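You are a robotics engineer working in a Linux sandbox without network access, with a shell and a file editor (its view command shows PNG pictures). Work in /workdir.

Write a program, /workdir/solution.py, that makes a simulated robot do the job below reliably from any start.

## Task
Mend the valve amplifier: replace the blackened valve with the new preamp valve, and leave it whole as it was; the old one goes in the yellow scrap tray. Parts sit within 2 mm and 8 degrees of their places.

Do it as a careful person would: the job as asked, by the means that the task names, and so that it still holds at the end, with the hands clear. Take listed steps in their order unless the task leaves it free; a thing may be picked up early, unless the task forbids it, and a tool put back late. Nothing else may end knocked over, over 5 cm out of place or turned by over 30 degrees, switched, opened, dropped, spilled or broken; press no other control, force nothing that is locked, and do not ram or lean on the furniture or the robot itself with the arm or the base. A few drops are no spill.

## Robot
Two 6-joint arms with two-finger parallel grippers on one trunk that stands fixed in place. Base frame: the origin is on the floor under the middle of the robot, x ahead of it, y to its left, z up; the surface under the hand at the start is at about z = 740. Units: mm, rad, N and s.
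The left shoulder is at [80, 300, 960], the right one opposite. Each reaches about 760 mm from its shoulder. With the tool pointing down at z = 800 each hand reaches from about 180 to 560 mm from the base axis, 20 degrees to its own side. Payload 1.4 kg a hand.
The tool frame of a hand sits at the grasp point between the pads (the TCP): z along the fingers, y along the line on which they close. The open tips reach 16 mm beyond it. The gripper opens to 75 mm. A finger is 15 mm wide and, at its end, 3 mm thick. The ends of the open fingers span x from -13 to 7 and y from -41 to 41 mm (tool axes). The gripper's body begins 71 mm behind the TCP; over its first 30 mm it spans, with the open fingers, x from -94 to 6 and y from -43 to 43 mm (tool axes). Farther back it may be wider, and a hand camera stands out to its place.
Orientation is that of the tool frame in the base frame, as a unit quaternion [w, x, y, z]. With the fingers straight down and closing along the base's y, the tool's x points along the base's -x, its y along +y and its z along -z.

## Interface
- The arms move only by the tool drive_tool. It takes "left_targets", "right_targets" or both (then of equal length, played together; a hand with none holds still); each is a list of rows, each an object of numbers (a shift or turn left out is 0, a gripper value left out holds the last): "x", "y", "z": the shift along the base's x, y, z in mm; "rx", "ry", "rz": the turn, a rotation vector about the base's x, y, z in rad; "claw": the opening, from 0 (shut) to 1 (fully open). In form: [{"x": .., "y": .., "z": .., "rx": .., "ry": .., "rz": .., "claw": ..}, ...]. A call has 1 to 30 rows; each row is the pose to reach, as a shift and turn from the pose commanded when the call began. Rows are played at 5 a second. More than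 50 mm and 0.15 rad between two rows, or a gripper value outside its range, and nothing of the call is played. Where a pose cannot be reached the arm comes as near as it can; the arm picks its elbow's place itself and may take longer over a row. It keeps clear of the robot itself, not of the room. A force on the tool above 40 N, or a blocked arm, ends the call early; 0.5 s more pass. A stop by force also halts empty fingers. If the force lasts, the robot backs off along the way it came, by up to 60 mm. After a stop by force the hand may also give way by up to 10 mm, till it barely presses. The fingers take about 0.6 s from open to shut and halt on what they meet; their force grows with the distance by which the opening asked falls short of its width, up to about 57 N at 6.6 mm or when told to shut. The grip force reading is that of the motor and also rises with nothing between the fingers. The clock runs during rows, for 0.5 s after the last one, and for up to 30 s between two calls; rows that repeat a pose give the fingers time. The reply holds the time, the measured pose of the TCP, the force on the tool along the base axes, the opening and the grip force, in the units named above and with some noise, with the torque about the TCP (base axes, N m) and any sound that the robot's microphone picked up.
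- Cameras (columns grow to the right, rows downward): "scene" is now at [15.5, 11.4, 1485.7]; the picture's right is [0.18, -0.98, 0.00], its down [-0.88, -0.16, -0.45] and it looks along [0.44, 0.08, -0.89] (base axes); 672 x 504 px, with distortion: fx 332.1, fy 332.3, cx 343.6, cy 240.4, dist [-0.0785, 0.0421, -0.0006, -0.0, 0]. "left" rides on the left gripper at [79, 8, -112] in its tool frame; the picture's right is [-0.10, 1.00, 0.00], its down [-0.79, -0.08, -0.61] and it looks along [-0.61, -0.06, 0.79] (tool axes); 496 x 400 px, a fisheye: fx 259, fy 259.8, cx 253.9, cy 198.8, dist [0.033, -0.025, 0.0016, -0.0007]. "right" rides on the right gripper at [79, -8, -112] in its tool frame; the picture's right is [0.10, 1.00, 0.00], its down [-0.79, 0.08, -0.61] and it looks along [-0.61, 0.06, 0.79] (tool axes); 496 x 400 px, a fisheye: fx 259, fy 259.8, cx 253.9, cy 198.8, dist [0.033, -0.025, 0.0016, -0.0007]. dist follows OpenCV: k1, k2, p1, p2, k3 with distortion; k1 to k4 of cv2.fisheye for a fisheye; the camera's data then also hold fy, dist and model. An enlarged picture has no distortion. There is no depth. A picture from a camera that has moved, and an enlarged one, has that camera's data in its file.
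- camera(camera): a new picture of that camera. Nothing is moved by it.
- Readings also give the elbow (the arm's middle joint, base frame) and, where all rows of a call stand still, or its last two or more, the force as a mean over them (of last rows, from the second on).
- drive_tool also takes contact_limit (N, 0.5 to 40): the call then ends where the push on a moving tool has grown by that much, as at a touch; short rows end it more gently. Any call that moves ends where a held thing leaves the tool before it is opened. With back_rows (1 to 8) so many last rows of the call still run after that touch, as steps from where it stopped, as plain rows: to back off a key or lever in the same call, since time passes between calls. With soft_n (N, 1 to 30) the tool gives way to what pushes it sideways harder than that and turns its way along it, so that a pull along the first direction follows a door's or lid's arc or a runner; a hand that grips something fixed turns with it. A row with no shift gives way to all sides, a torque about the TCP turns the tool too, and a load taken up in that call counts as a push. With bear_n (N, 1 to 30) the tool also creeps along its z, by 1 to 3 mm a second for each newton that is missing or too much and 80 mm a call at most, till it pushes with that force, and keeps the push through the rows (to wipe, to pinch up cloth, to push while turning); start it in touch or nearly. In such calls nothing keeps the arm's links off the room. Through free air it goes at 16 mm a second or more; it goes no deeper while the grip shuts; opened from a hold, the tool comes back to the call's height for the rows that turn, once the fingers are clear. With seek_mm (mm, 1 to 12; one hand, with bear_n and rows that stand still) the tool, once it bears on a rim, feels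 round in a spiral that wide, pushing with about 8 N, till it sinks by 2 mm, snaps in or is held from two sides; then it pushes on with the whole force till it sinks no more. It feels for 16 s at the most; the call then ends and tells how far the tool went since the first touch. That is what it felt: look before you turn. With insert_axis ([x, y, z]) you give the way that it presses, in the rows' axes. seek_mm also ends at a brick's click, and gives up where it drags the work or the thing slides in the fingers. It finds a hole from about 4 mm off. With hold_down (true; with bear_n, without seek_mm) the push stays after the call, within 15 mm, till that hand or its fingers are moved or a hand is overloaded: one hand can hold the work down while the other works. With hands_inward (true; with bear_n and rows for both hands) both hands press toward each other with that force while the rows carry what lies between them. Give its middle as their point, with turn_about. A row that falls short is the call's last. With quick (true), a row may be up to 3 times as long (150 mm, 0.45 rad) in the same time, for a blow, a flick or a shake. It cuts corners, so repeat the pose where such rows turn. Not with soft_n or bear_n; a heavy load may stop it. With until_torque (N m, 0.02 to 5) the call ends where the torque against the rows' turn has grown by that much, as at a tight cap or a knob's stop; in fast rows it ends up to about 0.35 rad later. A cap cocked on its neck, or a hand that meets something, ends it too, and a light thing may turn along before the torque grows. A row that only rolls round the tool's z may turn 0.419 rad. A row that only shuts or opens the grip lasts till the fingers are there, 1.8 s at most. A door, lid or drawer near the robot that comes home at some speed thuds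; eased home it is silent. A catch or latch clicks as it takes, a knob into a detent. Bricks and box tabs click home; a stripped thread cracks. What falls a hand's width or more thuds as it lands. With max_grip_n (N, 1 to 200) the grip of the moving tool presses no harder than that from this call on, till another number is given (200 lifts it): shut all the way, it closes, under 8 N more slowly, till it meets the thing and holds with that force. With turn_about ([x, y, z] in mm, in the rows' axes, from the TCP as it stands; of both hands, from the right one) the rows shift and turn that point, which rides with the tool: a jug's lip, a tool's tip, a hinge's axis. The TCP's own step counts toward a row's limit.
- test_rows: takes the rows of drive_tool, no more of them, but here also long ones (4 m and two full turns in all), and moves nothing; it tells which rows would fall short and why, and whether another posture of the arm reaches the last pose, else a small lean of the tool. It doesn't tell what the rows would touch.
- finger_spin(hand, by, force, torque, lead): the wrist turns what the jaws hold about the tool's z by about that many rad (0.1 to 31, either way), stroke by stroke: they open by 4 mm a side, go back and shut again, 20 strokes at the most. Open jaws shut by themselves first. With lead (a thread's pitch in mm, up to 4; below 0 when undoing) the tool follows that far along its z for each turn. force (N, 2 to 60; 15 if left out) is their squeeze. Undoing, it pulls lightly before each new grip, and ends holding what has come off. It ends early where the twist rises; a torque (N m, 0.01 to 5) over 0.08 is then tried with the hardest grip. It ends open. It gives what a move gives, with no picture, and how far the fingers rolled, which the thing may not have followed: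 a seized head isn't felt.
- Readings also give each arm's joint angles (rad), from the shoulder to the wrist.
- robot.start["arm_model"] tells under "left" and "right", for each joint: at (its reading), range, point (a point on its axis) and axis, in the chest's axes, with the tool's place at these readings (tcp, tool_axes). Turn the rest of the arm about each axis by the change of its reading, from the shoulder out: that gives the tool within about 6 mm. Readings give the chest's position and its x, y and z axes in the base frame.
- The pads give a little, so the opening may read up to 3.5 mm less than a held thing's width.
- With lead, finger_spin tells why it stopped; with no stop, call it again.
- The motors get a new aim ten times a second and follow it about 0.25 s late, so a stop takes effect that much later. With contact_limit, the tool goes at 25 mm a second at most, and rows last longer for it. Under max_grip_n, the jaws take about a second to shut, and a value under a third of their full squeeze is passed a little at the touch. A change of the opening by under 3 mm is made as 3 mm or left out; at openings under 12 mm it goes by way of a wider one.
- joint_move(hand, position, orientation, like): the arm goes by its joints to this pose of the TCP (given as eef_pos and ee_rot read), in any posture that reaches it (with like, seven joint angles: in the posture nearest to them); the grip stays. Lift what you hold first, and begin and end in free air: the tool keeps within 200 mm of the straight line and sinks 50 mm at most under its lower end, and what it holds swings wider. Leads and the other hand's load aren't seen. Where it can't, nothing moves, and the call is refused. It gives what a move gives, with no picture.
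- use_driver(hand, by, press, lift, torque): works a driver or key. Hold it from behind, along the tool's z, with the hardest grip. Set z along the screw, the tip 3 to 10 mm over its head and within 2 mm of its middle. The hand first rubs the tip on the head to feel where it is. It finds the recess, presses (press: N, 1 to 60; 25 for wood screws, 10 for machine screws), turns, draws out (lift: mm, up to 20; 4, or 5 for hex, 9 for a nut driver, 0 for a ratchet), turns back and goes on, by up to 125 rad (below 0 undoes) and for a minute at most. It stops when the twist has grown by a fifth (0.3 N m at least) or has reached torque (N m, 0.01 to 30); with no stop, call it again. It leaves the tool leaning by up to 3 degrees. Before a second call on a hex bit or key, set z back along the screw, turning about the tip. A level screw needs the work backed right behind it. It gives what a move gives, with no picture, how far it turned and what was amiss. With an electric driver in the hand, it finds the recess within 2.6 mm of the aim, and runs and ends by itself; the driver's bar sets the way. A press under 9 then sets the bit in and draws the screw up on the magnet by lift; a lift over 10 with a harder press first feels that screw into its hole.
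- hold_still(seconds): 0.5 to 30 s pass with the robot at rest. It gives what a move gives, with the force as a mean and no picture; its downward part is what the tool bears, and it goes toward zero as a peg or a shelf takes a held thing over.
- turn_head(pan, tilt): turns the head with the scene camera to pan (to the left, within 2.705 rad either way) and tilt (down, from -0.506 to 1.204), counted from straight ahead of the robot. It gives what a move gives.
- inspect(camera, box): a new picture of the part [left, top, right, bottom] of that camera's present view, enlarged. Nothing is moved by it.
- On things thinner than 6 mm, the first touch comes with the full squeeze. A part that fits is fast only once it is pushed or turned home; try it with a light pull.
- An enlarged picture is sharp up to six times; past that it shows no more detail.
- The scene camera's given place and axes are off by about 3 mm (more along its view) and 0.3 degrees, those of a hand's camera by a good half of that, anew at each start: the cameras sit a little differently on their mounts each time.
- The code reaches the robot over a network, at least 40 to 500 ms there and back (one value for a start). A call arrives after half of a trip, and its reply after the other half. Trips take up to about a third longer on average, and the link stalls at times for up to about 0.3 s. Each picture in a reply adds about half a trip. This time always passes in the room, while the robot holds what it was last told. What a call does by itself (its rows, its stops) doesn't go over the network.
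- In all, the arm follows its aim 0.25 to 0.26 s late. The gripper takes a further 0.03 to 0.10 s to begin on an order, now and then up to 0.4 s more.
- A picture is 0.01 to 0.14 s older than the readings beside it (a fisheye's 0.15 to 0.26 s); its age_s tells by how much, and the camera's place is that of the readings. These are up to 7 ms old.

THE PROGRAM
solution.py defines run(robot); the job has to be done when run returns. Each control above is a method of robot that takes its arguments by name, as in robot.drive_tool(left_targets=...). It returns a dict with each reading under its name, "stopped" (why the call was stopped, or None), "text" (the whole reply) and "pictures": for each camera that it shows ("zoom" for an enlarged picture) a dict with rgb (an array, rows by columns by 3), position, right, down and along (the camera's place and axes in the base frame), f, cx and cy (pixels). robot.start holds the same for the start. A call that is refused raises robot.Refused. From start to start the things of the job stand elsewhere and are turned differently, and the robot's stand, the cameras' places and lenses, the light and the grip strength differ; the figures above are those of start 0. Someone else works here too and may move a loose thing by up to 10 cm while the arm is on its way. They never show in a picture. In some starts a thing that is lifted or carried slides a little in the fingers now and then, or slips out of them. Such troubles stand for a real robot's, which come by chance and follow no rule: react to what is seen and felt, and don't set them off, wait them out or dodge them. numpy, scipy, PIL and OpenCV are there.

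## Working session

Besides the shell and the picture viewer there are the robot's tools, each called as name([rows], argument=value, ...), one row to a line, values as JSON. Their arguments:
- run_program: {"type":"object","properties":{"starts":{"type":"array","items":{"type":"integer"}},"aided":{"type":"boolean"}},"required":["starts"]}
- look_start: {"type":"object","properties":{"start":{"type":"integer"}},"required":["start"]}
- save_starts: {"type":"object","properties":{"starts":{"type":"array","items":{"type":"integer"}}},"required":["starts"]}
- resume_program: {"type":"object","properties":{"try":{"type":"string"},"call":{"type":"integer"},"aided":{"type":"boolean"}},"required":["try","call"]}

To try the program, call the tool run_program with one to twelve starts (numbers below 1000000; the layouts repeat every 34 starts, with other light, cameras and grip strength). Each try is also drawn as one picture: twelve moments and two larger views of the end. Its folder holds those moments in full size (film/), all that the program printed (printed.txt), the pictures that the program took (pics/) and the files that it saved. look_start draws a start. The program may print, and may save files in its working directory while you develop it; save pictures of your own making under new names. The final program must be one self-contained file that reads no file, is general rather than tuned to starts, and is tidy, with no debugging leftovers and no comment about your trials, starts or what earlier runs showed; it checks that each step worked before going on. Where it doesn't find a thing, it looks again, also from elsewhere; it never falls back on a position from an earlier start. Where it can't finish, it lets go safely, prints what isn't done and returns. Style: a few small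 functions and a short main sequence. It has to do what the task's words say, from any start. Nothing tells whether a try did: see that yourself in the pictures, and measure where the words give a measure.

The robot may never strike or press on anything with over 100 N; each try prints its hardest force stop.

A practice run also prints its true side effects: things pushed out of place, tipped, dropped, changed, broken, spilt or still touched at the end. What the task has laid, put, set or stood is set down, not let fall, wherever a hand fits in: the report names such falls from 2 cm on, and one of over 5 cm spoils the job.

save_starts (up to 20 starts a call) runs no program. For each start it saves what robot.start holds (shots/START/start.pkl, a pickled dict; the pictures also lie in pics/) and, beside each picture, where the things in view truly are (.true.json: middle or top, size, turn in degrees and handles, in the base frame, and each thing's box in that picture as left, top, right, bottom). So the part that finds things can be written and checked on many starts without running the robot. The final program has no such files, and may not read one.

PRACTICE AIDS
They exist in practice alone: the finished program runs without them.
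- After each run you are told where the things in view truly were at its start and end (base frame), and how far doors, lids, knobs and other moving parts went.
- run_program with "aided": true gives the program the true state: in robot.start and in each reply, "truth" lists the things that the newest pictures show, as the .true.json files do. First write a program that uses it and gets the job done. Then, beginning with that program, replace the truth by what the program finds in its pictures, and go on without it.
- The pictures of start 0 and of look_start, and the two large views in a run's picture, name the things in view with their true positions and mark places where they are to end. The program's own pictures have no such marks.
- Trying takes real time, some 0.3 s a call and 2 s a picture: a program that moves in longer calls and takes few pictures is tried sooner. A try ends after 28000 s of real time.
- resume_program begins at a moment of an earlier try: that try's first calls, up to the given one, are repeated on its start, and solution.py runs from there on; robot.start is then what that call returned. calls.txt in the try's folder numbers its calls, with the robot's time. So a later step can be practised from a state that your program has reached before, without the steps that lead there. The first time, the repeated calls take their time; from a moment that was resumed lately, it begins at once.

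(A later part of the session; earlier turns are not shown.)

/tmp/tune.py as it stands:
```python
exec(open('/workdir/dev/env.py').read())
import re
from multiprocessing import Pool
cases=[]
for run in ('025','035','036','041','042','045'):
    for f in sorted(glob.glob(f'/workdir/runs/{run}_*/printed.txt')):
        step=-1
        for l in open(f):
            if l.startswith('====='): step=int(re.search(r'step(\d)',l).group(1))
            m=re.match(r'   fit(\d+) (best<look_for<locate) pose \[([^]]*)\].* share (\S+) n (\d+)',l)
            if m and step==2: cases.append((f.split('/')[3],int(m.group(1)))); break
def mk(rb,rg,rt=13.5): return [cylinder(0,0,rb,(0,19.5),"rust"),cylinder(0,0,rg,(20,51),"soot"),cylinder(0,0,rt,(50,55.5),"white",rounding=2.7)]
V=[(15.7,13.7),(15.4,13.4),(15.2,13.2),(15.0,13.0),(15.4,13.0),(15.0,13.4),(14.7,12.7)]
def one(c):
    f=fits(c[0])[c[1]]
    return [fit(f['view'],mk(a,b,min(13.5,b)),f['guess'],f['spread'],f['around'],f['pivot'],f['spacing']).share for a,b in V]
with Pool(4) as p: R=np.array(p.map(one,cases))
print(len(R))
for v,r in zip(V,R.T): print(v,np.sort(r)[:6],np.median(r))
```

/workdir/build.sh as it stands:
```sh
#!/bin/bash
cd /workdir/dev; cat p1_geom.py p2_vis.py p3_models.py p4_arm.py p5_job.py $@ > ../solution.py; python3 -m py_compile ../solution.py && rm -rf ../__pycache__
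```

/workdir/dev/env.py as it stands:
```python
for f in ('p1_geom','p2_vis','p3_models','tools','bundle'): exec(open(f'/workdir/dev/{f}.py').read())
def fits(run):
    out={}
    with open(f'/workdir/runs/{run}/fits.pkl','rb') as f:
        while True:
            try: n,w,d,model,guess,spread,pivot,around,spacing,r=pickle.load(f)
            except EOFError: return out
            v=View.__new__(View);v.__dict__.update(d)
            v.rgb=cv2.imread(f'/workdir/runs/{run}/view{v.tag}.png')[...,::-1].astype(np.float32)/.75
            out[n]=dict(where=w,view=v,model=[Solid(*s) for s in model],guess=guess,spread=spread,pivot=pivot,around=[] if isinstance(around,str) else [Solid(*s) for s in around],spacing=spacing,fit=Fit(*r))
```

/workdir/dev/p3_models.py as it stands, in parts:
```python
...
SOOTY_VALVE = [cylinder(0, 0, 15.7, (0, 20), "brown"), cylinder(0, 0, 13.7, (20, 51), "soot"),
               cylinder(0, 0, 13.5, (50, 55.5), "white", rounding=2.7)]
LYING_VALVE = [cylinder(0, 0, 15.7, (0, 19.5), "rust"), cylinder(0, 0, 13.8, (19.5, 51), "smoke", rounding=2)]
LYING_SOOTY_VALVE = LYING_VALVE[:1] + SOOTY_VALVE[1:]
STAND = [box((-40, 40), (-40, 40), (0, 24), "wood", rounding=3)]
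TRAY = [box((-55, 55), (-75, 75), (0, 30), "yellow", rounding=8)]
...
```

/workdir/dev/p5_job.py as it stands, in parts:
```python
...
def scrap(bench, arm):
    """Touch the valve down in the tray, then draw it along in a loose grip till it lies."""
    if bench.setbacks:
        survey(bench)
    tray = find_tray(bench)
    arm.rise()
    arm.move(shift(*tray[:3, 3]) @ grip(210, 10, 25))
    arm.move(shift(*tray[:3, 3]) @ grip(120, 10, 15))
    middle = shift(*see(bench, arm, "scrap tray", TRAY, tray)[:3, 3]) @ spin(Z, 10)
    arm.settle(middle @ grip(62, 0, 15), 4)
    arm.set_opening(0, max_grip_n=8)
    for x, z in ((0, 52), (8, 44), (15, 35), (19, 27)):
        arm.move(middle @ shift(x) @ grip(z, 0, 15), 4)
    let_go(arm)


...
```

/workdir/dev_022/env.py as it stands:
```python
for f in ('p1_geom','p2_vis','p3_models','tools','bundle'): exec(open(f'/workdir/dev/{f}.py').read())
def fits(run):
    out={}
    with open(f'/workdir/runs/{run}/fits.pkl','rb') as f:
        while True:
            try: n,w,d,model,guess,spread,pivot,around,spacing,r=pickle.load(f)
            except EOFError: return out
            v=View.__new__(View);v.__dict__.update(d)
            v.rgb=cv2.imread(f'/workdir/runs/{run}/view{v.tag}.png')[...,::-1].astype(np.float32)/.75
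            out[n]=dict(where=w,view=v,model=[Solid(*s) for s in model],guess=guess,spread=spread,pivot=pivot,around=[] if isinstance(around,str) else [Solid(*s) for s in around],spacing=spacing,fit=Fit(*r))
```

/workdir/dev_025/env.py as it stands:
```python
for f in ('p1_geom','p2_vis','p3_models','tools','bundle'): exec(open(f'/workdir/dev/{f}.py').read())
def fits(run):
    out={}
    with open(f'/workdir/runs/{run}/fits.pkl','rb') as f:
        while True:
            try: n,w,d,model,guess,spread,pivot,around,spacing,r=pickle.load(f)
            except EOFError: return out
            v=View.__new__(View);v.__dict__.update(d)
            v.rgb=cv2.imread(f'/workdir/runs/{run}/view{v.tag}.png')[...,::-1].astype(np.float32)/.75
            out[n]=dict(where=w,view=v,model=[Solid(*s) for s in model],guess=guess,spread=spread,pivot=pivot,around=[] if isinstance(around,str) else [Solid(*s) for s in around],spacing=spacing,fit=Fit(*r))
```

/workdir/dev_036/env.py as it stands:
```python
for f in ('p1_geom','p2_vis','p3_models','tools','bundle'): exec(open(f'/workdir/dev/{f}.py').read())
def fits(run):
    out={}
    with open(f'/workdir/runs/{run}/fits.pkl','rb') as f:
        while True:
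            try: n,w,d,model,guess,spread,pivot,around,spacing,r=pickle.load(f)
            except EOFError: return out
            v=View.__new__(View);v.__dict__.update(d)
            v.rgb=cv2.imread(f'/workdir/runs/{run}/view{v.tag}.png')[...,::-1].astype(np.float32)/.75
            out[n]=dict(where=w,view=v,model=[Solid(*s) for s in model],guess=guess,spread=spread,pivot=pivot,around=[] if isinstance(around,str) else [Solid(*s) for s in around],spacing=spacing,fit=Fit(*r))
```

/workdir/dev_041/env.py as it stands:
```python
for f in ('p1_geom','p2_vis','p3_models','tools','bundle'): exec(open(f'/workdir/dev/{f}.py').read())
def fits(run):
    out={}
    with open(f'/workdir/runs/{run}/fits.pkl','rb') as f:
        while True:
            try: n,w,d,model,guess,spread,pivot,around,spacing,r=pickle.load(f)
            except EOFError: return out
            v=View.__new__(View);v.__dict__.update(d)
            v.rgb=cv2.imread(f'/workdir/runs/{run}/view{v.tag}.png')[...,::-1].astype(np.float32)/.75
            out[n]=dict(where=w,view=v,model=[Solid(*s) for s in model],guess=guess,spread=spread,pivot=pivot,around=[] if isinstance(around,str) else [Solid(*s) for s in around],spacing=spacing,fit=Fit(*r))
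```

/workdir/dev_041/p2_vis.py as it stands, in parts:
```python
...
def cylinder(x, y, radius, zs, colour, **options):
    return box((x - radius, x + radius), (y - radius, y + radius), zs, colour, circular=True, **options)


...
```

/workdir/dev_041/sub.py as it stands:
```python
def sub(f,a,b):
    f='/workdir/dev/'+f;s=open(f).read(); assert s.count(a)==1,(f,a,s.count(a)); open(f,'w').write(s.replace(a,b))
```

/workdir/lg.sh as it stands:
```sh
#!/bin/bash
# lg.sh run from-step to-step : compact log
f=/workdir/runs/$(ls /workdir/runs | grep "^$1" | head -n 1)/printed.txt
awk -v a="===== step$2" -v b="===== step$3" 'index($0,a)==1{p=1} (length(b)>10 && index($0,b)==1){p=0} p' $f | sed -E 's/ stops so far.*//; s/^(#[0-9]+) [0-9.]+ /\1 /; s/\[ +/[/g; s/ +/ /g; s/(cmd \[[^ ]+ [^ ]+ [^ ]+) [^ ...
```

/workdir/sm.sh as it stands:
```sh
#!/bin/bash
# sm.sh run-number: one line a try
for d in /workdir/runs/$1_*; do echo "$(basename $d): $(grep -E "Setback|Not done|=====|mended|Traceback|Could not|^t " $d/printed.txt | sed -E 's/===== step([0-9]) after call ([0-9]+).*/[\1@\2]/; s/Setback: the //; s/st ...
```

```bash
cd /workdir && sed -i 's/^V=.*/V=[(15.0,13.7),(15.2,13.7),(15.2,13.5),(15.2,13.4),(15.1,13.5)]/' /tmp/tune.py && python3 /tmp/tune.py
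```

```text
59
(15.0, 13.7) [0.39 0.55 0.57 0.58 0.58 0.58] 0.7157797037954295
(15.2, 13.7) [0.38 0.45 0.52 0.52 0.53 0.54] 0.646921643651257
(15.2, 13.5) [0.41 0.55 0.58 0.6  0.66 0.66] 0.7314453560092389
(15.2, 13.4) [0.43 0.65 0.68 0.68 0.68 0.68] 0.7521825476648906
(15.1, 13.5) [0.41 0.64 0.64 0.66 0.67 0.7 ] 0.7617964005918756
```

```bash
cd /workdir && python3 - <<'E'
exec(open('dev/sub.py').read())
sub('p3_models.py','LYING_SOOTY_VALVE = LYING_VALVE[:1] + SOOTY_VALVE[1:]','LYING_SOOTY_VALVE = [cylinder(0, 0, 15.3, (0, 19.5), "rust"), cylinder(0, 0, 13.4, (20, 51), "soot"), SOOTY_VALVE[2]]')
sub('p5_job.py','"scrap tray", TRAY, tray)[:3, 3])','"scrap tray", TRAY, tray, 0.45)[:3, 3])')
E
./build.sh pz_debug.py; awk 'length>120' dev/p[1-5]*.py; rm -rf dev_046; cp -r dev dev_046
```

```text
(no output)
```

run_program(starts=[188,213,204,205,207,209,211,212,214,215,216,217], aided=true)

```text
start 188: the program ran to its end; ended at 433 s after 254 calls; force stops 0; side effects: none; picture: runs/046_start188/film.png
truly, at the start (base frame, mm): valve cage middle [377.0, 30.0, 861.0], turned -90.0 degrees; preamp valve middle [432.0, 297.0, 784.0], turned -97.0 degrees; power valve middle [377.0, 30.0, 833.0], turned -90.0 degrees; shield can middle [377.0, 100.0, 835.0], turned -90.0 degrees; yellow scrap tray top [440.0, -240.0, 744.0], turned -90.0 degrees; valve stand middle [432.0, 297.0, 752.0], turned -97.0 degrees; yellow scrap tray middle [440.0, -240.0, 755.0], turned -90.0 degrees; valve amplifier middle [400.0, 30.0, 800.0], turned -90.0 degrees; leaflet middle [674.0, 50.0, 873.0], turned -109.0 degrees
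truly, at the end (base frame, mm): valve cage middle [245.0, -140.0, 799.0], turned -90.0 degrees; preamp valve middle [377.0, 100.0, 824.0], turned -89.0 degrees; power valve middle [377.0, 30.0, 833.0], turned -90.0 degrees; rectifier valve middle [377.0, -40.0, 829.0], turned -90.0 degrees; shield can middle [175.0, 64.0, 760.0], turned 158.0 degrees; blackened valve middle [439.0, -238.0, 760.0], turned -80.0 degrees; yellow scrap tray top [440.0, -240.0, 744.0], turned -90.0 degrees; valve stand middle [432.0, 297.0, 752.0], turned -97.0 degrees; yellow scrap tray middle [440.0, -240.0, 755.0], turned -90.0 degrees

start 213: the program ran to its end; ended at 444 s after 294 calls; force stops 0; side effects: none; picture: runs/046_start213/film.png
truly, at the start (base frame, mm): valve cage middle [427.0, -20.0, 861.0], turned -90.0 degrees; preamp valve middle [480.0, 210.0, 784.0], turned -90.0 degrees; power valve middle [427.0, -20.0, 833.0], turned -90.0 degrees; rectifier valve middle [427.0, -90.0, 829.0], turned -90.0 degrees; shield can middle [427.0, 50.0, 835.0], turned -90.0 degrees; yellow scrap tray top [484.0, -270.0, 744.0], turned -75.0 degrees; yellow scrap tray middle [484.0, -270.0, 755.0], turned -75.0 degrees; valve stand middle [480.0, 210.0, 752.0], turned -90.0 degrees; valve amplifier middle [450.0, -20.0, 800.0], turned -90.0 degrees; leaflet middle [736.0, -40.0, 873.0], turned -78.0 degrees
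truly, at the end (base frame, mm): valve cage middle [427.0, -21.0, 861.0], turned -90.0 degrees; power valve middle [427.0, -20.0, 833.0], turned -90.0 degrees; rectifier valve middle [427.0, -90.0, 829.0], turned -90.0 degrees; shield can middle [427.0, 50.0, 835.0], turned -90.0 degrees; blackened valve middle [484.0, -270.0, 760.0], turned -82.0 degrees; yellow scrap tray top [484.0, -270.0, 744.0], turned -75.0 degrees; yellow scrap tray middle [484.0, -270.0, 755.0], turned -75.0 degrees; valve stand middle [480.0, 210.0, 752.0], turned -90.0 degrees

start 204: the program ran to its end; ended at 407 s after 283 calls; force stops 0; side effects: none; picture: runs/046_start204/film.png
truly, at the start (base frame, mm): valve cage middle [427.0, 30.0, 861.0], turned -90.0 degrees; preamp valve middle [483.0, 269.0, 784.0], turned -90.0 degrees; power valve middle [427.0, 30.0, 833.0], turned -90.0 degrees; rectifier valve middle [427.0, -40.0, 829.0], turned -90.0 degrees; shield can middle [427.0, 100.0, 835.0], turned -90.0 degrees; yellow scrap tray top [492.0, -245.0, 744.0], turned -86.0 degrees; valve stand middle [483.0, 269.0, 752.0], turned -90.0 degrees; yellow scrap tray middle [492.0, -245.0, 755.0], turned -86.0 degrees; valve amplifier middle [450.0, 30.0, 800.0], turned -90.0 degrees; leaflet middle [729.0, 22.0, 873.0], turned -74.0 degrees
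truly, at the end (base frame, mm): valve cage middle [426.0, 29.0, 861.0], turned -90.0 degrees; power valve middle [427.0, 30.0, 833.0], turned -90.0 degrees; rectifier valve middle [427.0, -40.0, 829.0], turned -90.0 degrees; shield can middle [427.0, 100.0, 835.0], turned -90.0 degrees; blackened valve middle [506.0, -240.0, 760.0], turned -85.0 degrees; yellow scrap tray top [492.0, -245.0, 744.0], turned -86.0 degrees; valve stand middle [484.0, 271.0, 752.0], turned -90.0 degrees; yellow scrap tray middle [492.0, -245.0, 755.0], turned -86.0 degrees

start 205: the program ran to its end; ended at 429 s after 277 calls; force stops 0; side effects: none; picture: runs/046_start205/film.png
truly, at the start (base frame, mm): valve cage middle [377.0, 80.0, 861.0], turned -90.0 degrees; preamp valve middle [430.0, 327.0, 784.0], turned -87.0 degrees; power valve middle [377.0, 80.0, 833.0], turned -90.0 degrees; rectifier valve middle [377.0, 10.0, 829.0], turned -90.0 degrees; shield can middle [377.0, 150.0, 835.0], turned -90.0 degrees; yellow scrap tray top [440.0, -190.0, 744.0], turned -90.0 degrees; valve stand middle [430.0, 327.0, 752.0], turned -87.0 degrees; yellow scrap tray middle [440.0, -190.0, 755.0], turned -90.0 degrees; valve amplifier middle [400.0, 80.0, 800.0], turned -90.0 degrees; leaflet middle [679.0, -17.0, 873.0], turned -109.0 degrees
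truly, at the end (base frame, mm): valve cage middle [377.0, 80.0, 861.0], turned -90.0 degrees; power valve middle [377.0, 80.0, 833.0], turned -90.0 degrees; rectifier valve middle [377.0, 10.0, 829.0], turned -90.0 degrees; shield can middle [377.0, 150.0, 835.0], turned -91.0 degrees; blackened valve middle [442.0, -183.0, 759.0], turned -79.0 degrees; yellow scrap tray top [440.0, -190.0, 744.0], turned -90.0 degrees; valve stand middle [431.0, 327.0, 752.0], turned -87.0 degrees; yellow scrap tray middle [440.0, -190.0, 755.0], turned -90.0 degrees; valve amplifier middle [400.0, 80.0, 800.0], turned -90.0 degrees

start 207: the program ran to its end; ended at 424 s after 283 calls; force stops 0; side effects: none; picture: runs/046_start207/film.png
truly, at the start (base frame, mm): valve cage middle [377.0, 30.0, 861.0], turned -90.0 degrees; preamp valve middle [430.0, 260.0, 784.0], turned -90.0 degrees; shield can middle [377.0, 100.0, 835.0], turned -90.0 degrees; yellow scrap tray top [446.0, -227.0, 744.0], turned -105.0 degrees; valve stand middle [430.0, 260.0, 752.0], turned -90.0 degrees; yellow scrap tray middle [446.0, -227.0, 755.0], turned -105.0 degrees; valve amplifier middle [400.0, 30.0, 800.0], turned -90.0 degrees; leaflet middle [679.0, 27.0, 873.0], turned -104.0 degrees
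truly, at the end (base frame, mm): valve cage middle [377.0, 29.0, 861.0], turned -90.0 degrees; power valve middle [377.0, 30.0, 833.0], turned -90.0 degrees; rectifier valve middle [377.0, -40.0, 829.0], turned -90.0 degrees; shield can middle [377.0, 100.0, 835.0], turned -90.0 degrees; blackened valve middle [450.0, -225.0, 760.0], turned -80.0 degrees; yellow scrap tray top [446.0, -227.0, 744.0], turned -105.0 degrees; valve stand middle [430.0, 260.0, 752.0], turned -90.0 degrees; yellow scrap tray middle [446.0, -227.0, 755.0], turned -105.0 degrees

start 209: the program ran to its end; ended at 415 s after 267 calls; force stops 0; side effects: none; picture: runs/046_start209/film.png
truly, at the start (base frame, mm): valve cage middle [427.0, 80.0, 861.0], turned -90.0 degrees; preamp valve middle [477.0, 309.0, 784.0], turned -57.0 degrees; power valve middle [427.0, 80.0, 833.0], turned -90.0 degrees; rectifier valve middle [427.0, 10.0, 829.0], turned -90.0 degrees; shield can middle [427.0, 150.0, 835.0], turned -90.0 degrees; yellow scrap tray top [487.0, -216.0, 744.0], turned -80.0 degrees; valve stand middle [477.0, 309.0, 752.0], turned -57.0 degrees; yellow scrap tray middle [487.0, -216.0, 755.0], turned -80.0 degrees; valve amplifier middle [450.0, 80.0, 800.0], turned -90.0 degrees; leaflet middle [706.0, 43.0, 873.0], turned -79.0 degrees
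truly, at the end (base frame, mm): valve cage middle [427.0, 79.0, 861.0], turned -90.0 degrees; power valve middle [427.0, 80.0, 833.0], turned -90.0 degrees; rectifier valve middle [427.0, 10.0, 829.0], turned -90.0 degrees; shield can middle [427.0, 150.0, 835.0], turned -90.0 degrees; blackened valve middle [491.0, -213.0, 760.0], turned -81.0 degrees; yellow scrap tray top [487.0, -216.0, 744.0], turned -80.0 degrees; valve stand middle [477.0, 309.0, 752.0], turned -57.0 degrees; yellow scrap tray middle [487.0, -216.0, 755.0], turned -80.0 degrees

start 211: the program ran to its end; ended at 447 s after 276 calls; force stops 0; side effects: none; picture: runs/046_start211/film.png
truly, at the start (base frame, mm): valve cage middle [427.0, 80.0, 861.0], turned -90.0 degrees; preamp valve middle [480.0, 310.0, 784.0], turned -90.0 degrees; power valve middle [427.0, 80.0, 833.0], turned -90.0 degrees; rectifier valve middle [427.0, 10.0, 829.0], turned -90.0 degrees; shield can middle [427.0, 150.0, 835.0], turned -90.0 degrees; yellow scrap tray top [511.0, -185.0, 744.0], turned -92.0 degrees; valve stand middle [480.0, 310.0, 752.0], turned -90.0 degrees; yellow scrap tray middle [511.0, -185.0, 755.0], turned -92.0 degrees; valve amplifier middle [450.0, 80.0, 800.0], turned -90.0 degrees; leaflet middle [717.0, 93.0, 873.0], turned -96.0 degrees
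truly, at the end (base frame, mm): valve cage middle [427.0, 79.0, 861.0], turned -90.0 degrees; power valve middle [427.0, 80.0, 833.0], turned -90.0 degrees; rectifier valve middle [427.0, 10.0, 829.0], turned -90.0 degrees; shield can middle [427.0, 150.0, 835.0], turned -90.0 degrees; blackened valve middle [515.0, -182.0, 760.0], turned -81.0 degrees; yellow scrap tray top [511.0, -185.0, 744.0], turned -92.0 degrees; valve stand middle [480.0, 310.0, 752.0], turned -90.0 degrees; yellow scrap tray middle [511.0, -185.0, 755.0], turned -92.0 degrees

start 212: the program ran to its end; ended at 483 s after 284 calls; force stops 0; side effects: none; picture: runs/046_start212/film.png
truly, at the start (base frame, mm): valve cage middle [377.0, 30.0, 861.0], turned -90.0 degrees; preamp valve middle [425.0, 276.0, 784.0], turned -96.0 degrees; power valve middle [377.0, 30.0, 833.0], turned -90.0 degrees; shield can middle [377.0, 100.0, 835.0], turned -90.0 degrees; yellow scrap tray top [442.0, -253.0, 744.0], turned -93.0 degrees; valve stand middle [425.0, 276.0, 752.0], turned -96.0 degrees; yellow scrap tray middle [442.0, -253.0, 755.0], turned -93.0 degrees; valve amplifier middle [400.0, 30.0, 800.0], turned -90.0 degrees; leaflet middle [667.0, 29.0, 873.0], turned -80.0 degrees
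truly, at the end (base frame, mm): valve cage middle [377.0, 30.0, 861.0], turned -90.0 degrees; power valve middle [377.0, 30.0, 833.0], turned -90.0 degrees; rectifier valve middle [377.0, -40.0, 829.0], turned -90.0 degrees; shield can middle [377.0, 100.0, 835.0], turned -90.0 degrees; blackened valve middle [449.0, -254.0, 760.0], turned -82.0 degrees; yellow scrap tray top [442.0, -253.0, 744.0], turned -93.0 degrees; valve stand middle [425.0, 276.0, 752.0], turned -96.0 degrees; yellow scrap tray middle [442.0, -253.0, 755.0], turned -93.0 degrees

start 214: the program ran to its end; ended at 548 s after 291 calls; force stops 0; side effects: none; picture: runs/046_start214/film.png
truly, at the start (base frame, mm): valve cage middle [427.0, 30.0, 861.0], turned -90.0 degrees; preamp valve middle [474.0, 288.0, 784.0], turned -84.0 degrees; power valve middle [427.0, 30.0, 833.0], turned -90.0 degrees; rectifier valve middle [427.0, -40.0, 829.0], turned -90.0 degrees; shield can middle [427.0, 100.0, 835.0], turned -90.0 degrees; yellow scrap tray top [484.0, -222.0, 744.0], turned -97.0 degrees; valve stand middle [474.0, 288.0, 752.0], turned -84.0 degrees; yellow scrap tray middle [484.0, -222.0, 755.0], turned -97.0 degrees; valve amplifier middle [450.0, 30.0, 800.0], turned -90.0 degrees; leaflet middle [696.0, -60.0, 873.0], turned -81.0 degrees
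truly, at the end (base frame, mm): valve cage middle [426.0, 29.0, 861.0], turned -90.0 degrees; power valve middle [427.0, 30.0, 833.0], turned -90.0 degrees; rectifier valve middle [427.0, -40.0, 829.0], turned -90.0 degrees; shield can middle [427.0, 100.0, 835.0], turned -90.0 degrees; blackened valve middle [486.0, -219.0, 760.0], turned -78.0 degrees; yellow scrap tray top [484.0, -222.0, 744.0], turned -97.0 degrees; valve stand middle [474.0, 288.0, 752.0], turned -84.0 degrees; yellow scrap tray middle [484.0, -222.0, 755.0], turned -97.0 degrees

start 215: the program ran to its end; ended at 454 s after 289 calls; force stops 0; side effects: none; picture: runs/046_start215/film.png
truly, at the start (base frame, mm): valve cage middle [477.0, 80.0, 861.0], turned -90.0 degrees; preamp valve middle [524.0, 309.0, 784.0], turned -86.0 degrees; power valve middle [477.0, 80.0, 833.0], turned -90.0 degrees; rectifier valve middle [477.0, 10.0, 829.0], turned -90.0 degrees; shield can middle [477.0, 150.0, 835.0], turned -90.0 degrees; yellow scrap tray top [570.0, -213.0, 744.0], turned -106.0 degrees; valve stand middle [524.0, 309.0, 752.0], turned -86.0 degrees; yellow scrap tray middle [570.0, -213.0, 755.0], turned -106.0 degrees; valve amplifier middle [500.0, 80.0, 800.0], turned -90.0 degrees; leaflet middle [740.0, 139.0, 873.0], turned -98.0 degrees
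truly, at the end (base frame, mm): valve cage middle [477.0, 79.0, 861.0], turned -90.0 degrees; power valve middle [477.0, 80.0, 833.0], turned -90.0 degrees; rectifier valve middle [477.0, 10.0, 829.0], turned -90.0 degrees; shield can middle [477.0, 150.0, 835.0], turned -90.0 degrees; blackened valve middle [576.0, -209.0, 760.0], turned -79.0 degrees; yellow scrap tray top [570.0, -213.0, 744.0], turned -106.0 degrees; valve stand middle [525.0, 309.0, 752.0], turned -86.0 degrees; yellow scrap tray middle [570.0, -213.0, 755.0], turned -106.0 degrees

start 216: the program ran to its end; ended at 446 s after 276 calls; force stops 0; side effects: none; picture: runs/046_start216/film.png
truly, at the start (base frame, mm): valve cage middle [377.0, 30.0, 861.0], turned -90.0 degrees; preamp valve middle [423.0, 269.0, 784.0], turned -87.0 degrees; rectifier valve middle [377.0, -40.0, 829.0], turned -90.0 degrees; shield can middle [377.0, 100.0, 835.0], turned -90.0 degrees; yellow scrap tray top [444.0, -244.0, 744.0], turned -80.0 degrees; valve stand middle [423.0, 269.0, 752.0], turned -87.0 degrees; yellow scrap tray middle [444.0, -244.0, 755.0], turned -80.0 degrees; valve amplifier middle [400.0, 30.0, 800.0], turned -90.0 degrees; leaflet middle [642.0, 49.0, 873.0], turned -86.0 degrees
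truly, at the end (base frame, mm): valve cage middle [377.0, 29.0, 861.0], turned -90.0 degrees; power valve middle [377.0, 30.0, 833.0], turned -90.0 degrees; rectifier valve middle [377.0, -40.0, 829.0], turned -90.0 degrees; shield can middle [377.0, 100.0, 835.0], turned -90.0 degrees; blackened valve middle [446.0, -241.0, 760.0], turned -78.0 degrees; yellow scrap tray top [444.0, -244.0, 744.0], turned -80.0 degrees; valve stand middle [423.0, 269.0, 752.0], turned -87.0 degrees; yellow scrap tray middle [444.0, -244.0, 755.0], turned -80.0 degrees

start 217: the program ran to its end; ended at 386 s after 271 calls; force stops 0; side effects: none; picture: runs/046_start217/film.png
truly, at the start (base frame, mm): valve cage middle [377.0, 80.0, 861.0], turned -90.0 degrees; preamp valve middle [430.0, 310.0, 784.0], turned -90.0 degrees; power valve middle [377.0, 80.0, 833.0], turned -90.0 degrees; rectifier valve middle [377.0, 10.0, 829.0], turned -90.0 degrees; shield can middle [377.0, 150.0, 835.0], turned -90.0 degrees; yellow scrap tray top [435.0, -201.0, 744.0], turned -89.0 degrees; valve stand middle [430.0, 310.0, 752.0], turned -90.0 degrees; yellow scrap tray middle [435.0, -201.0, 755.0], turned -89.0 degrees; valve amplifier middle [400.0, 80.0, 800.0], turned -90.0 degrees; leaflet middle [644.0, -23.0, 873.0], turned -80.0 degrees
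truly, at the end (base frame, mm): valve cage middle [377.0, 80.0, 861.0], turned -90.0 degrees; power valve middle [377.0, 80.0, 833.0], turned -90.0 degrees; rectifier valve middle [377.0, 10.0, 829.0], turned -90.0 degrees; shield can middle [377.0, 150.0, 835.0], turned -90.0 degrees; blackened valve middle [441.0, -195.0, 760.0], turned -78.0 degrees; yellow scrap tray top [435.0, -201.0, 744.0], turned -89.0 degrees; valve stand middle [430.0, 310.0, 752.0], turned -90.0 degrees; yellow scrap tray middle [435.0, -201.0, 755.0], turned -89.0 degrees; valve amplifier middle [400.0, 80.0, 800.0], turned -90.0 degrees
```

```bash
cd /workdir && ./sm.sh 046; ./lg.sh 046_start188 4 | cut -c1-230 | head -n 60
```

```text
046_start188: [0@0] [1@47] [2@90] [3@128] [4@172] shield can is not to be seen where it was looked for. shield can slipped out of the left hand. left hand does not get where it should. left hand does not get where it should. left hand does not get where it should. left hand does not get where it should. Not done: press the shield can back on; put the cage back on. t 432.8 cpu 96 
046_start204: [0@0] [1@50] [2@93] [3@129] [4@178] [5@236] The amplifier is mended. t None cpu 51 
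046_start205: [0@0] [1@46] [2@88] [3@123] [4@171] [5@227] The amplifier is mended. t None cpu 57 
046_start207: [0@0] [1@52] [2@95] [3@130] [4@177] [5@238] The amplifier is mended. t None cpu 50 
046_start209: [0@0] [1@43] [2@83] [3@118] [4@162] [5@220] The amplifier is mended. t None cpu 50 
046_start211: [0@0] [1@48] [2@89] [3@127] [4@172] [5@231] The amplifier is mended. t None cpu 51 
046_start212: [0@0] [1@50] [2@92] [3@129] [4@178] [5@234] The amplifier is mended. t None cpu 51 
046_start213: [0@0] [1@47] [2@91] [3@132] [4@183] [5@243] The amplifier is mended. t None cpu 51 
046_start214: [0@0] [1@49] [2@91] [3@131] [4@178] [5@249] The amplifier is mended. t None cpu 52 
046_start215: [0@0] [1@45] [2@87] [3@124] [4@182] [5@242] The amplifier is mended. t None cpu 52 
046_start216: [0@0] [1@51] [2@92] [3@129] [4@174] [5@233] The amplifier is mended. t None cpu 50 
046_start217: [0@0] [1@45] [2@87] [3@122] [4@166] [5@225] The amplifier is mended. t None cpu 50 
===== step4 after call 172 cpu 32
--- survey step4 after call 172
 fit59 survey<survey [378. 31.4 803. 0. 0. -0.1] d [-0. -0. 0. 0. 0. -0.] share 0.81 n 408
 fit60 best<look_for<locate [325.9 336.4 741.1 0. 0. -75.2] d [0. 0.1 0.1 0. 0. -0. ] share 0.78 n 75
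#177 l move<travel<fetch [327.2 337.4 950.7] cmd [57.8 -84.4 -50.2] short [-1.3 -1. -0.7] F [-3.1 -0.6 -1.2] w 67.6 0.0
#178 l move<travel<fetch [323.2 336.3 838.3] cmd [-1.3 -1. -113.6] short [2.7 0.1 -1.2] F [-0.6 -0.2 0.9] w 67.6 0.0
 truth shield [244, 345, 773] -77 0
 fit61 anchor<see<fetch [379. 16.4 815.5 -1.5 -0.6 -0.3] d [0.9 -15.1 12.6 -1.5 -0.6 -0.2] share 0.48 n 80
 fit62 anchor<see<fetch [379. 13.6 814.8 -1.9 -0.4 -0.6] d [1. -17.9 11.9 -1.9 -0.4 -0.4] share 0.49 n 80
 fit63 anchor<see<fetch [379.2 11.2 814.4 -2.3 -0.5 -0.6] d [1.1 -20.3 11.4 -2.3 -0.5 -0.4] share 0.52 n 81
 fit64 best<see<fetch [325.8 336.7 741.1 -0. 0. -75.2] d [-0.1 0.3 0. 0. 0. 0. ] share 0.00 n 0
Setback: the shield can is not to be seen where it was looked for.
--- survey step4 after call 179
#180 l move<rise<travel<park<survey [324.7 336.9 947.4] cmd [0. 0. 111.7] short [-1.5 -0.6 2.6] F [-0.3 -0.4 -1.4] w 67.6 0.0
#181 l move<travel<park<survey<survey [269.3 416.6 1001.3] cmd [-54.7 83.1 52.6] short [0.7 3.4 -1.3] F [1.1 1. -1.5] w 67.6 0.0
 fit65 best<find<find<survey<survey [377.9 32.7 803.5 0. 0. -0. ] d [-7.1 22.7 1.5 0. 0. -18. ] share 0.83 n 365
 fit66 survey<survey [377.7 31.5 803. 0. 0. -0.1] d [-0.2 -1.2 -0.4 0. 0. -0.1] share 0.82 n 404
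 fit67 best<look_for<locate [254.7 360.2 766.3 -48.5 87.3 41.4] d [-9.9 11.9 4.2 -6.4 2.5 -2.9] share 0.17 n 41
 fit68 best<look_for<locate [245.9 346.9 741.2 0. 0. -75.2] d [1.3 0.2 0.2 0. 0. -0. ] share 0.81 n 78
 fit69 best<look_for<locate [254.7 363. 764.9 -32.4 90.8 28.8] d [-3.4 -0. 2.8 -3.3 3.8 8.8] share 0.13 n 31
 fit70 best<locate [245.9 346.9 741.2 0. 0. -75.2] d [1.3 0.2 0.2 0. 0. -0. ] share 0.81 n 78
#188 l move<travel<fetch [248.8 348.4 950.8] cmd [-23.5 -69.8 -51.3] short [-3. -1.6 -0.8] F [2. 1.3 0.7] w 67.6 0.0
#189 l move<travel<fetch [240.7 346.9 845. ] cmd [-3. -1.6 -106.6] short [5.1 -0.1 -0.8] F [0.4 0.1 1.1] w 67.6 0.0
#190 l move<settle<fetch [245.8 345.6 843.8] cmd [5.1 -0.1 -0.8] short [0. 1.2 0.4] F [-2.6 -1.2 -0.4] w 67.6 0.1
 fit71 anchor<see<fetch [376.6 19.4 823. -2.2 -0.9 -0.2] d [-1.1 -12.1 19.9 -2.2 -0.9 -0.1] share 0.56 n 170
 fit72 best<see<fetch [246. 348. 738.6 -0.2 0. -75.1] d [0.2 1.2 -2.5 -0.1 0.1 0. ] share 0.96 n 57
#192 l move<settle<fetch [249.6 350.8 840.2] cmd [-0.7 -8.3 3.4] short [-3.5 -2.6 1.4] F [0.3 1.3 -2.5] w 67.6 0.1
#193 l move<settle<fetch [247.4 348.4 842.2] cmd [-3.5 -2.6 1.4] short [-1.3 -0.2 -0.6] F [1.9 1.3 -0.9] w 67.6 0.1
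#194 l move<settle<fetch [242.5 348.2 808.5] cmd [-1.3 -0.2 -35.6] short [3.6 -0. -1.9] F [0.4 -0.2 1.3] w 67.6 0.0
 fit73 anchor<see<fetch [379. 33.8 803.4 -0.4 0.1 0.1] d [1.4 2.3 0.4 -0.4 0.1 0.2] share 0.42 n 141
 fit74 anchor<see<fetch [378.3 36. 804.3 -0.5 -0.3 0.1] d [0.6 4.4 1.3 -0.5 -0.3 0.2] share 0.38 n 139
 fit75 anchor<see<fetch [378.2 36.3 804.4 -0.4 -0.3 0.1] d [0.6 4.7 1.4 -0.4 -0.3 0.2] share 0.40 n 140
 fit76 best<see<fetch [246.1 348.2 737.7 -0.5 -0.2 -75.1] d [0.1 0.2 -1. -0.4 0. 0. ] share 0.96 n 59
#196 l move<settle<fetch [246.3 348.3 805.4] cmd [3.7 0.4 -2.9] short [-0.1 0.3 0.2] F [0.4 0.7 0.9] w 67.6 0.2
#197 l move<settle<fetch [246.3 347.9 773.8] cmd [-0.1 0.3 -31.8] short [-0.1 0.7 -0.2] F [0. -0.3 3. ] w 67.6 0.0
#198 l set_opening<fetch [247.1 347.9 772.9] cmd [0. 0. 0.] short [-0.8 0. 0.9] F [-3.2 -1.1 0.7] w 40.1 28.7
#199 l move<fetch [248.4 348.5 779.5] cmd [0. 0. 8.] short [-1.3 -0.6 1.4] F [0.3 1.1 -1.3] w 40.1 29.3
#200 l move<fetch [247. 347.7 788.1] cmd [-1.3 -0.6 9.4] short [0.1 0.2 0.8] F [0.5 -0.5 -1.6] w 40.1 28.5
#201 l move<fetch [246.4 347.5 803.3] cmd [0.1 0.2 14.8] short [0.7 0.4 -0.4] F [-0.7 1.2 -2.2] w 40.1 28.3
#202 l move<rise<carry<put_in_place [248.6 346.8 918.1] cmd [0. 0. 115.2] short [-2.2 0.7 0.4] F [0.2 0.7 -1.8] w 40.1 28.9
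 truth shield [245, 344, 918] -76 1
 fit77 anchor<see_load<carry<put_in_place [376. 28.1 804.7 -0.8 0.7 -0.3] d [-1.7 -3.5 1.7 -0.8 0.7 -0.1] share 0.62 n 65
 fit78 anchor<see_load<carry<put_in_place [376.9 27.2 804.7 -1.2 0.5 -0.1] d [-0.7 -4.3 1.7 -1.2 0.6 0. ] share 0.62 n 65
 fit79 anchor<see_load<carry<put_in_place [377.6 26.7 804.7 -1.5 0.4 0.1] d [-0. -4.9 1.7 -1.5 0.4 0.2] share 0.63 n 66
 fit80 see_load<carry<put_in_place [246.6 345.5 882.7 -1.4 -0.2 -75.1] d [-0.9 -1.3 -0.1 -0.2 0.3 0. ] share 0.63 n 118
 fit81 best<see_load<carry<put_in_place [246.6 345.3 882.7 -1.5 -0.2 -75.3] d [-1.7 -0.7 12.5 -0.1 0.3 -0. ] share 0.63 n 118
#204 l move<travel<carry<put_in_place [301.4 239.9 919.2] cmd [129.1 -243.5 0.] short [76.3 -136.6 -1.1] F [-2.7 1.8 -2. ] w 6.9 0.0 heard: thud stopped in row 7 (left hand): the held thing left the tool; the commanded is now the 
Setback: the shield can slipped out of the left hand.
--- survey step4 after call 204
#205 l move<rise<travel<park<survey [303.4 239.4 949.1] cmd [0. 0. 30.8] short [-2. 0.5 0.9] F [0.4 0.5 -1.5] w 0.0 0.1
#206 l move<travel<park<survey<survey [268.2 419.6 1001.2] cmd [-33.4 180.6 50.9] short [1.8 0.4 -1.2] F [-0.8 -1.1 -1.6] w 0.0 0.2
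 truth shield [175, 64, 760] 248 90
 fit82 best<find<find<survey<survey [379.5 32. 803.1 0. 0. -0.1] d [-10.5 27. 1.1 0. 0. -24.1] share 0.80 n 356
 fit83 survey<survey [378.4 31.2 803. 0. 0. -0.1] d [-1. -0.8 -0.1 0. 0. -0. ] share 0.80 n 394
 fit84 best<look_for<locate [275.3 193.5 741. 0. 0. -75.1] d [0. 0. 0. 0. 0. 0.] share 0.00 n 0
 fit85 best<look_for<locate [232.6 314.3 741. 0. 0. -75.1] d [0. 0. 0. 0. 0. -0.] share 0.00 n 0
 fit86 best<look_for<locate [163.2 34.4 761.5 -52.8 77.6 53.3] d [2.7 -4.2 -0.6 0.6 -0.4 8.6] share 0.68 n 33
 fit87 best<look_for<locate [163.5 489.5 761.7 69. 69.6 -68.5] d [-2.5 -1.9 -0.5 0.2 -0.2 0.8] share 0.17 n 14
 fit88 best<look_for<locate [185.6 -425.5 761.6 91.5 51.5 -91.4] d [0.1 1.7 -0.5 -0.1 -0.1 -1. ] share 0.02 n 6
 fit89 best<look_for<locate [164. 489.2 761.6 68.8 69.4 -68.3] d [-4.7 -1.1 -0.6 -0. -0.4 1.1] share 0.06 n 10
```

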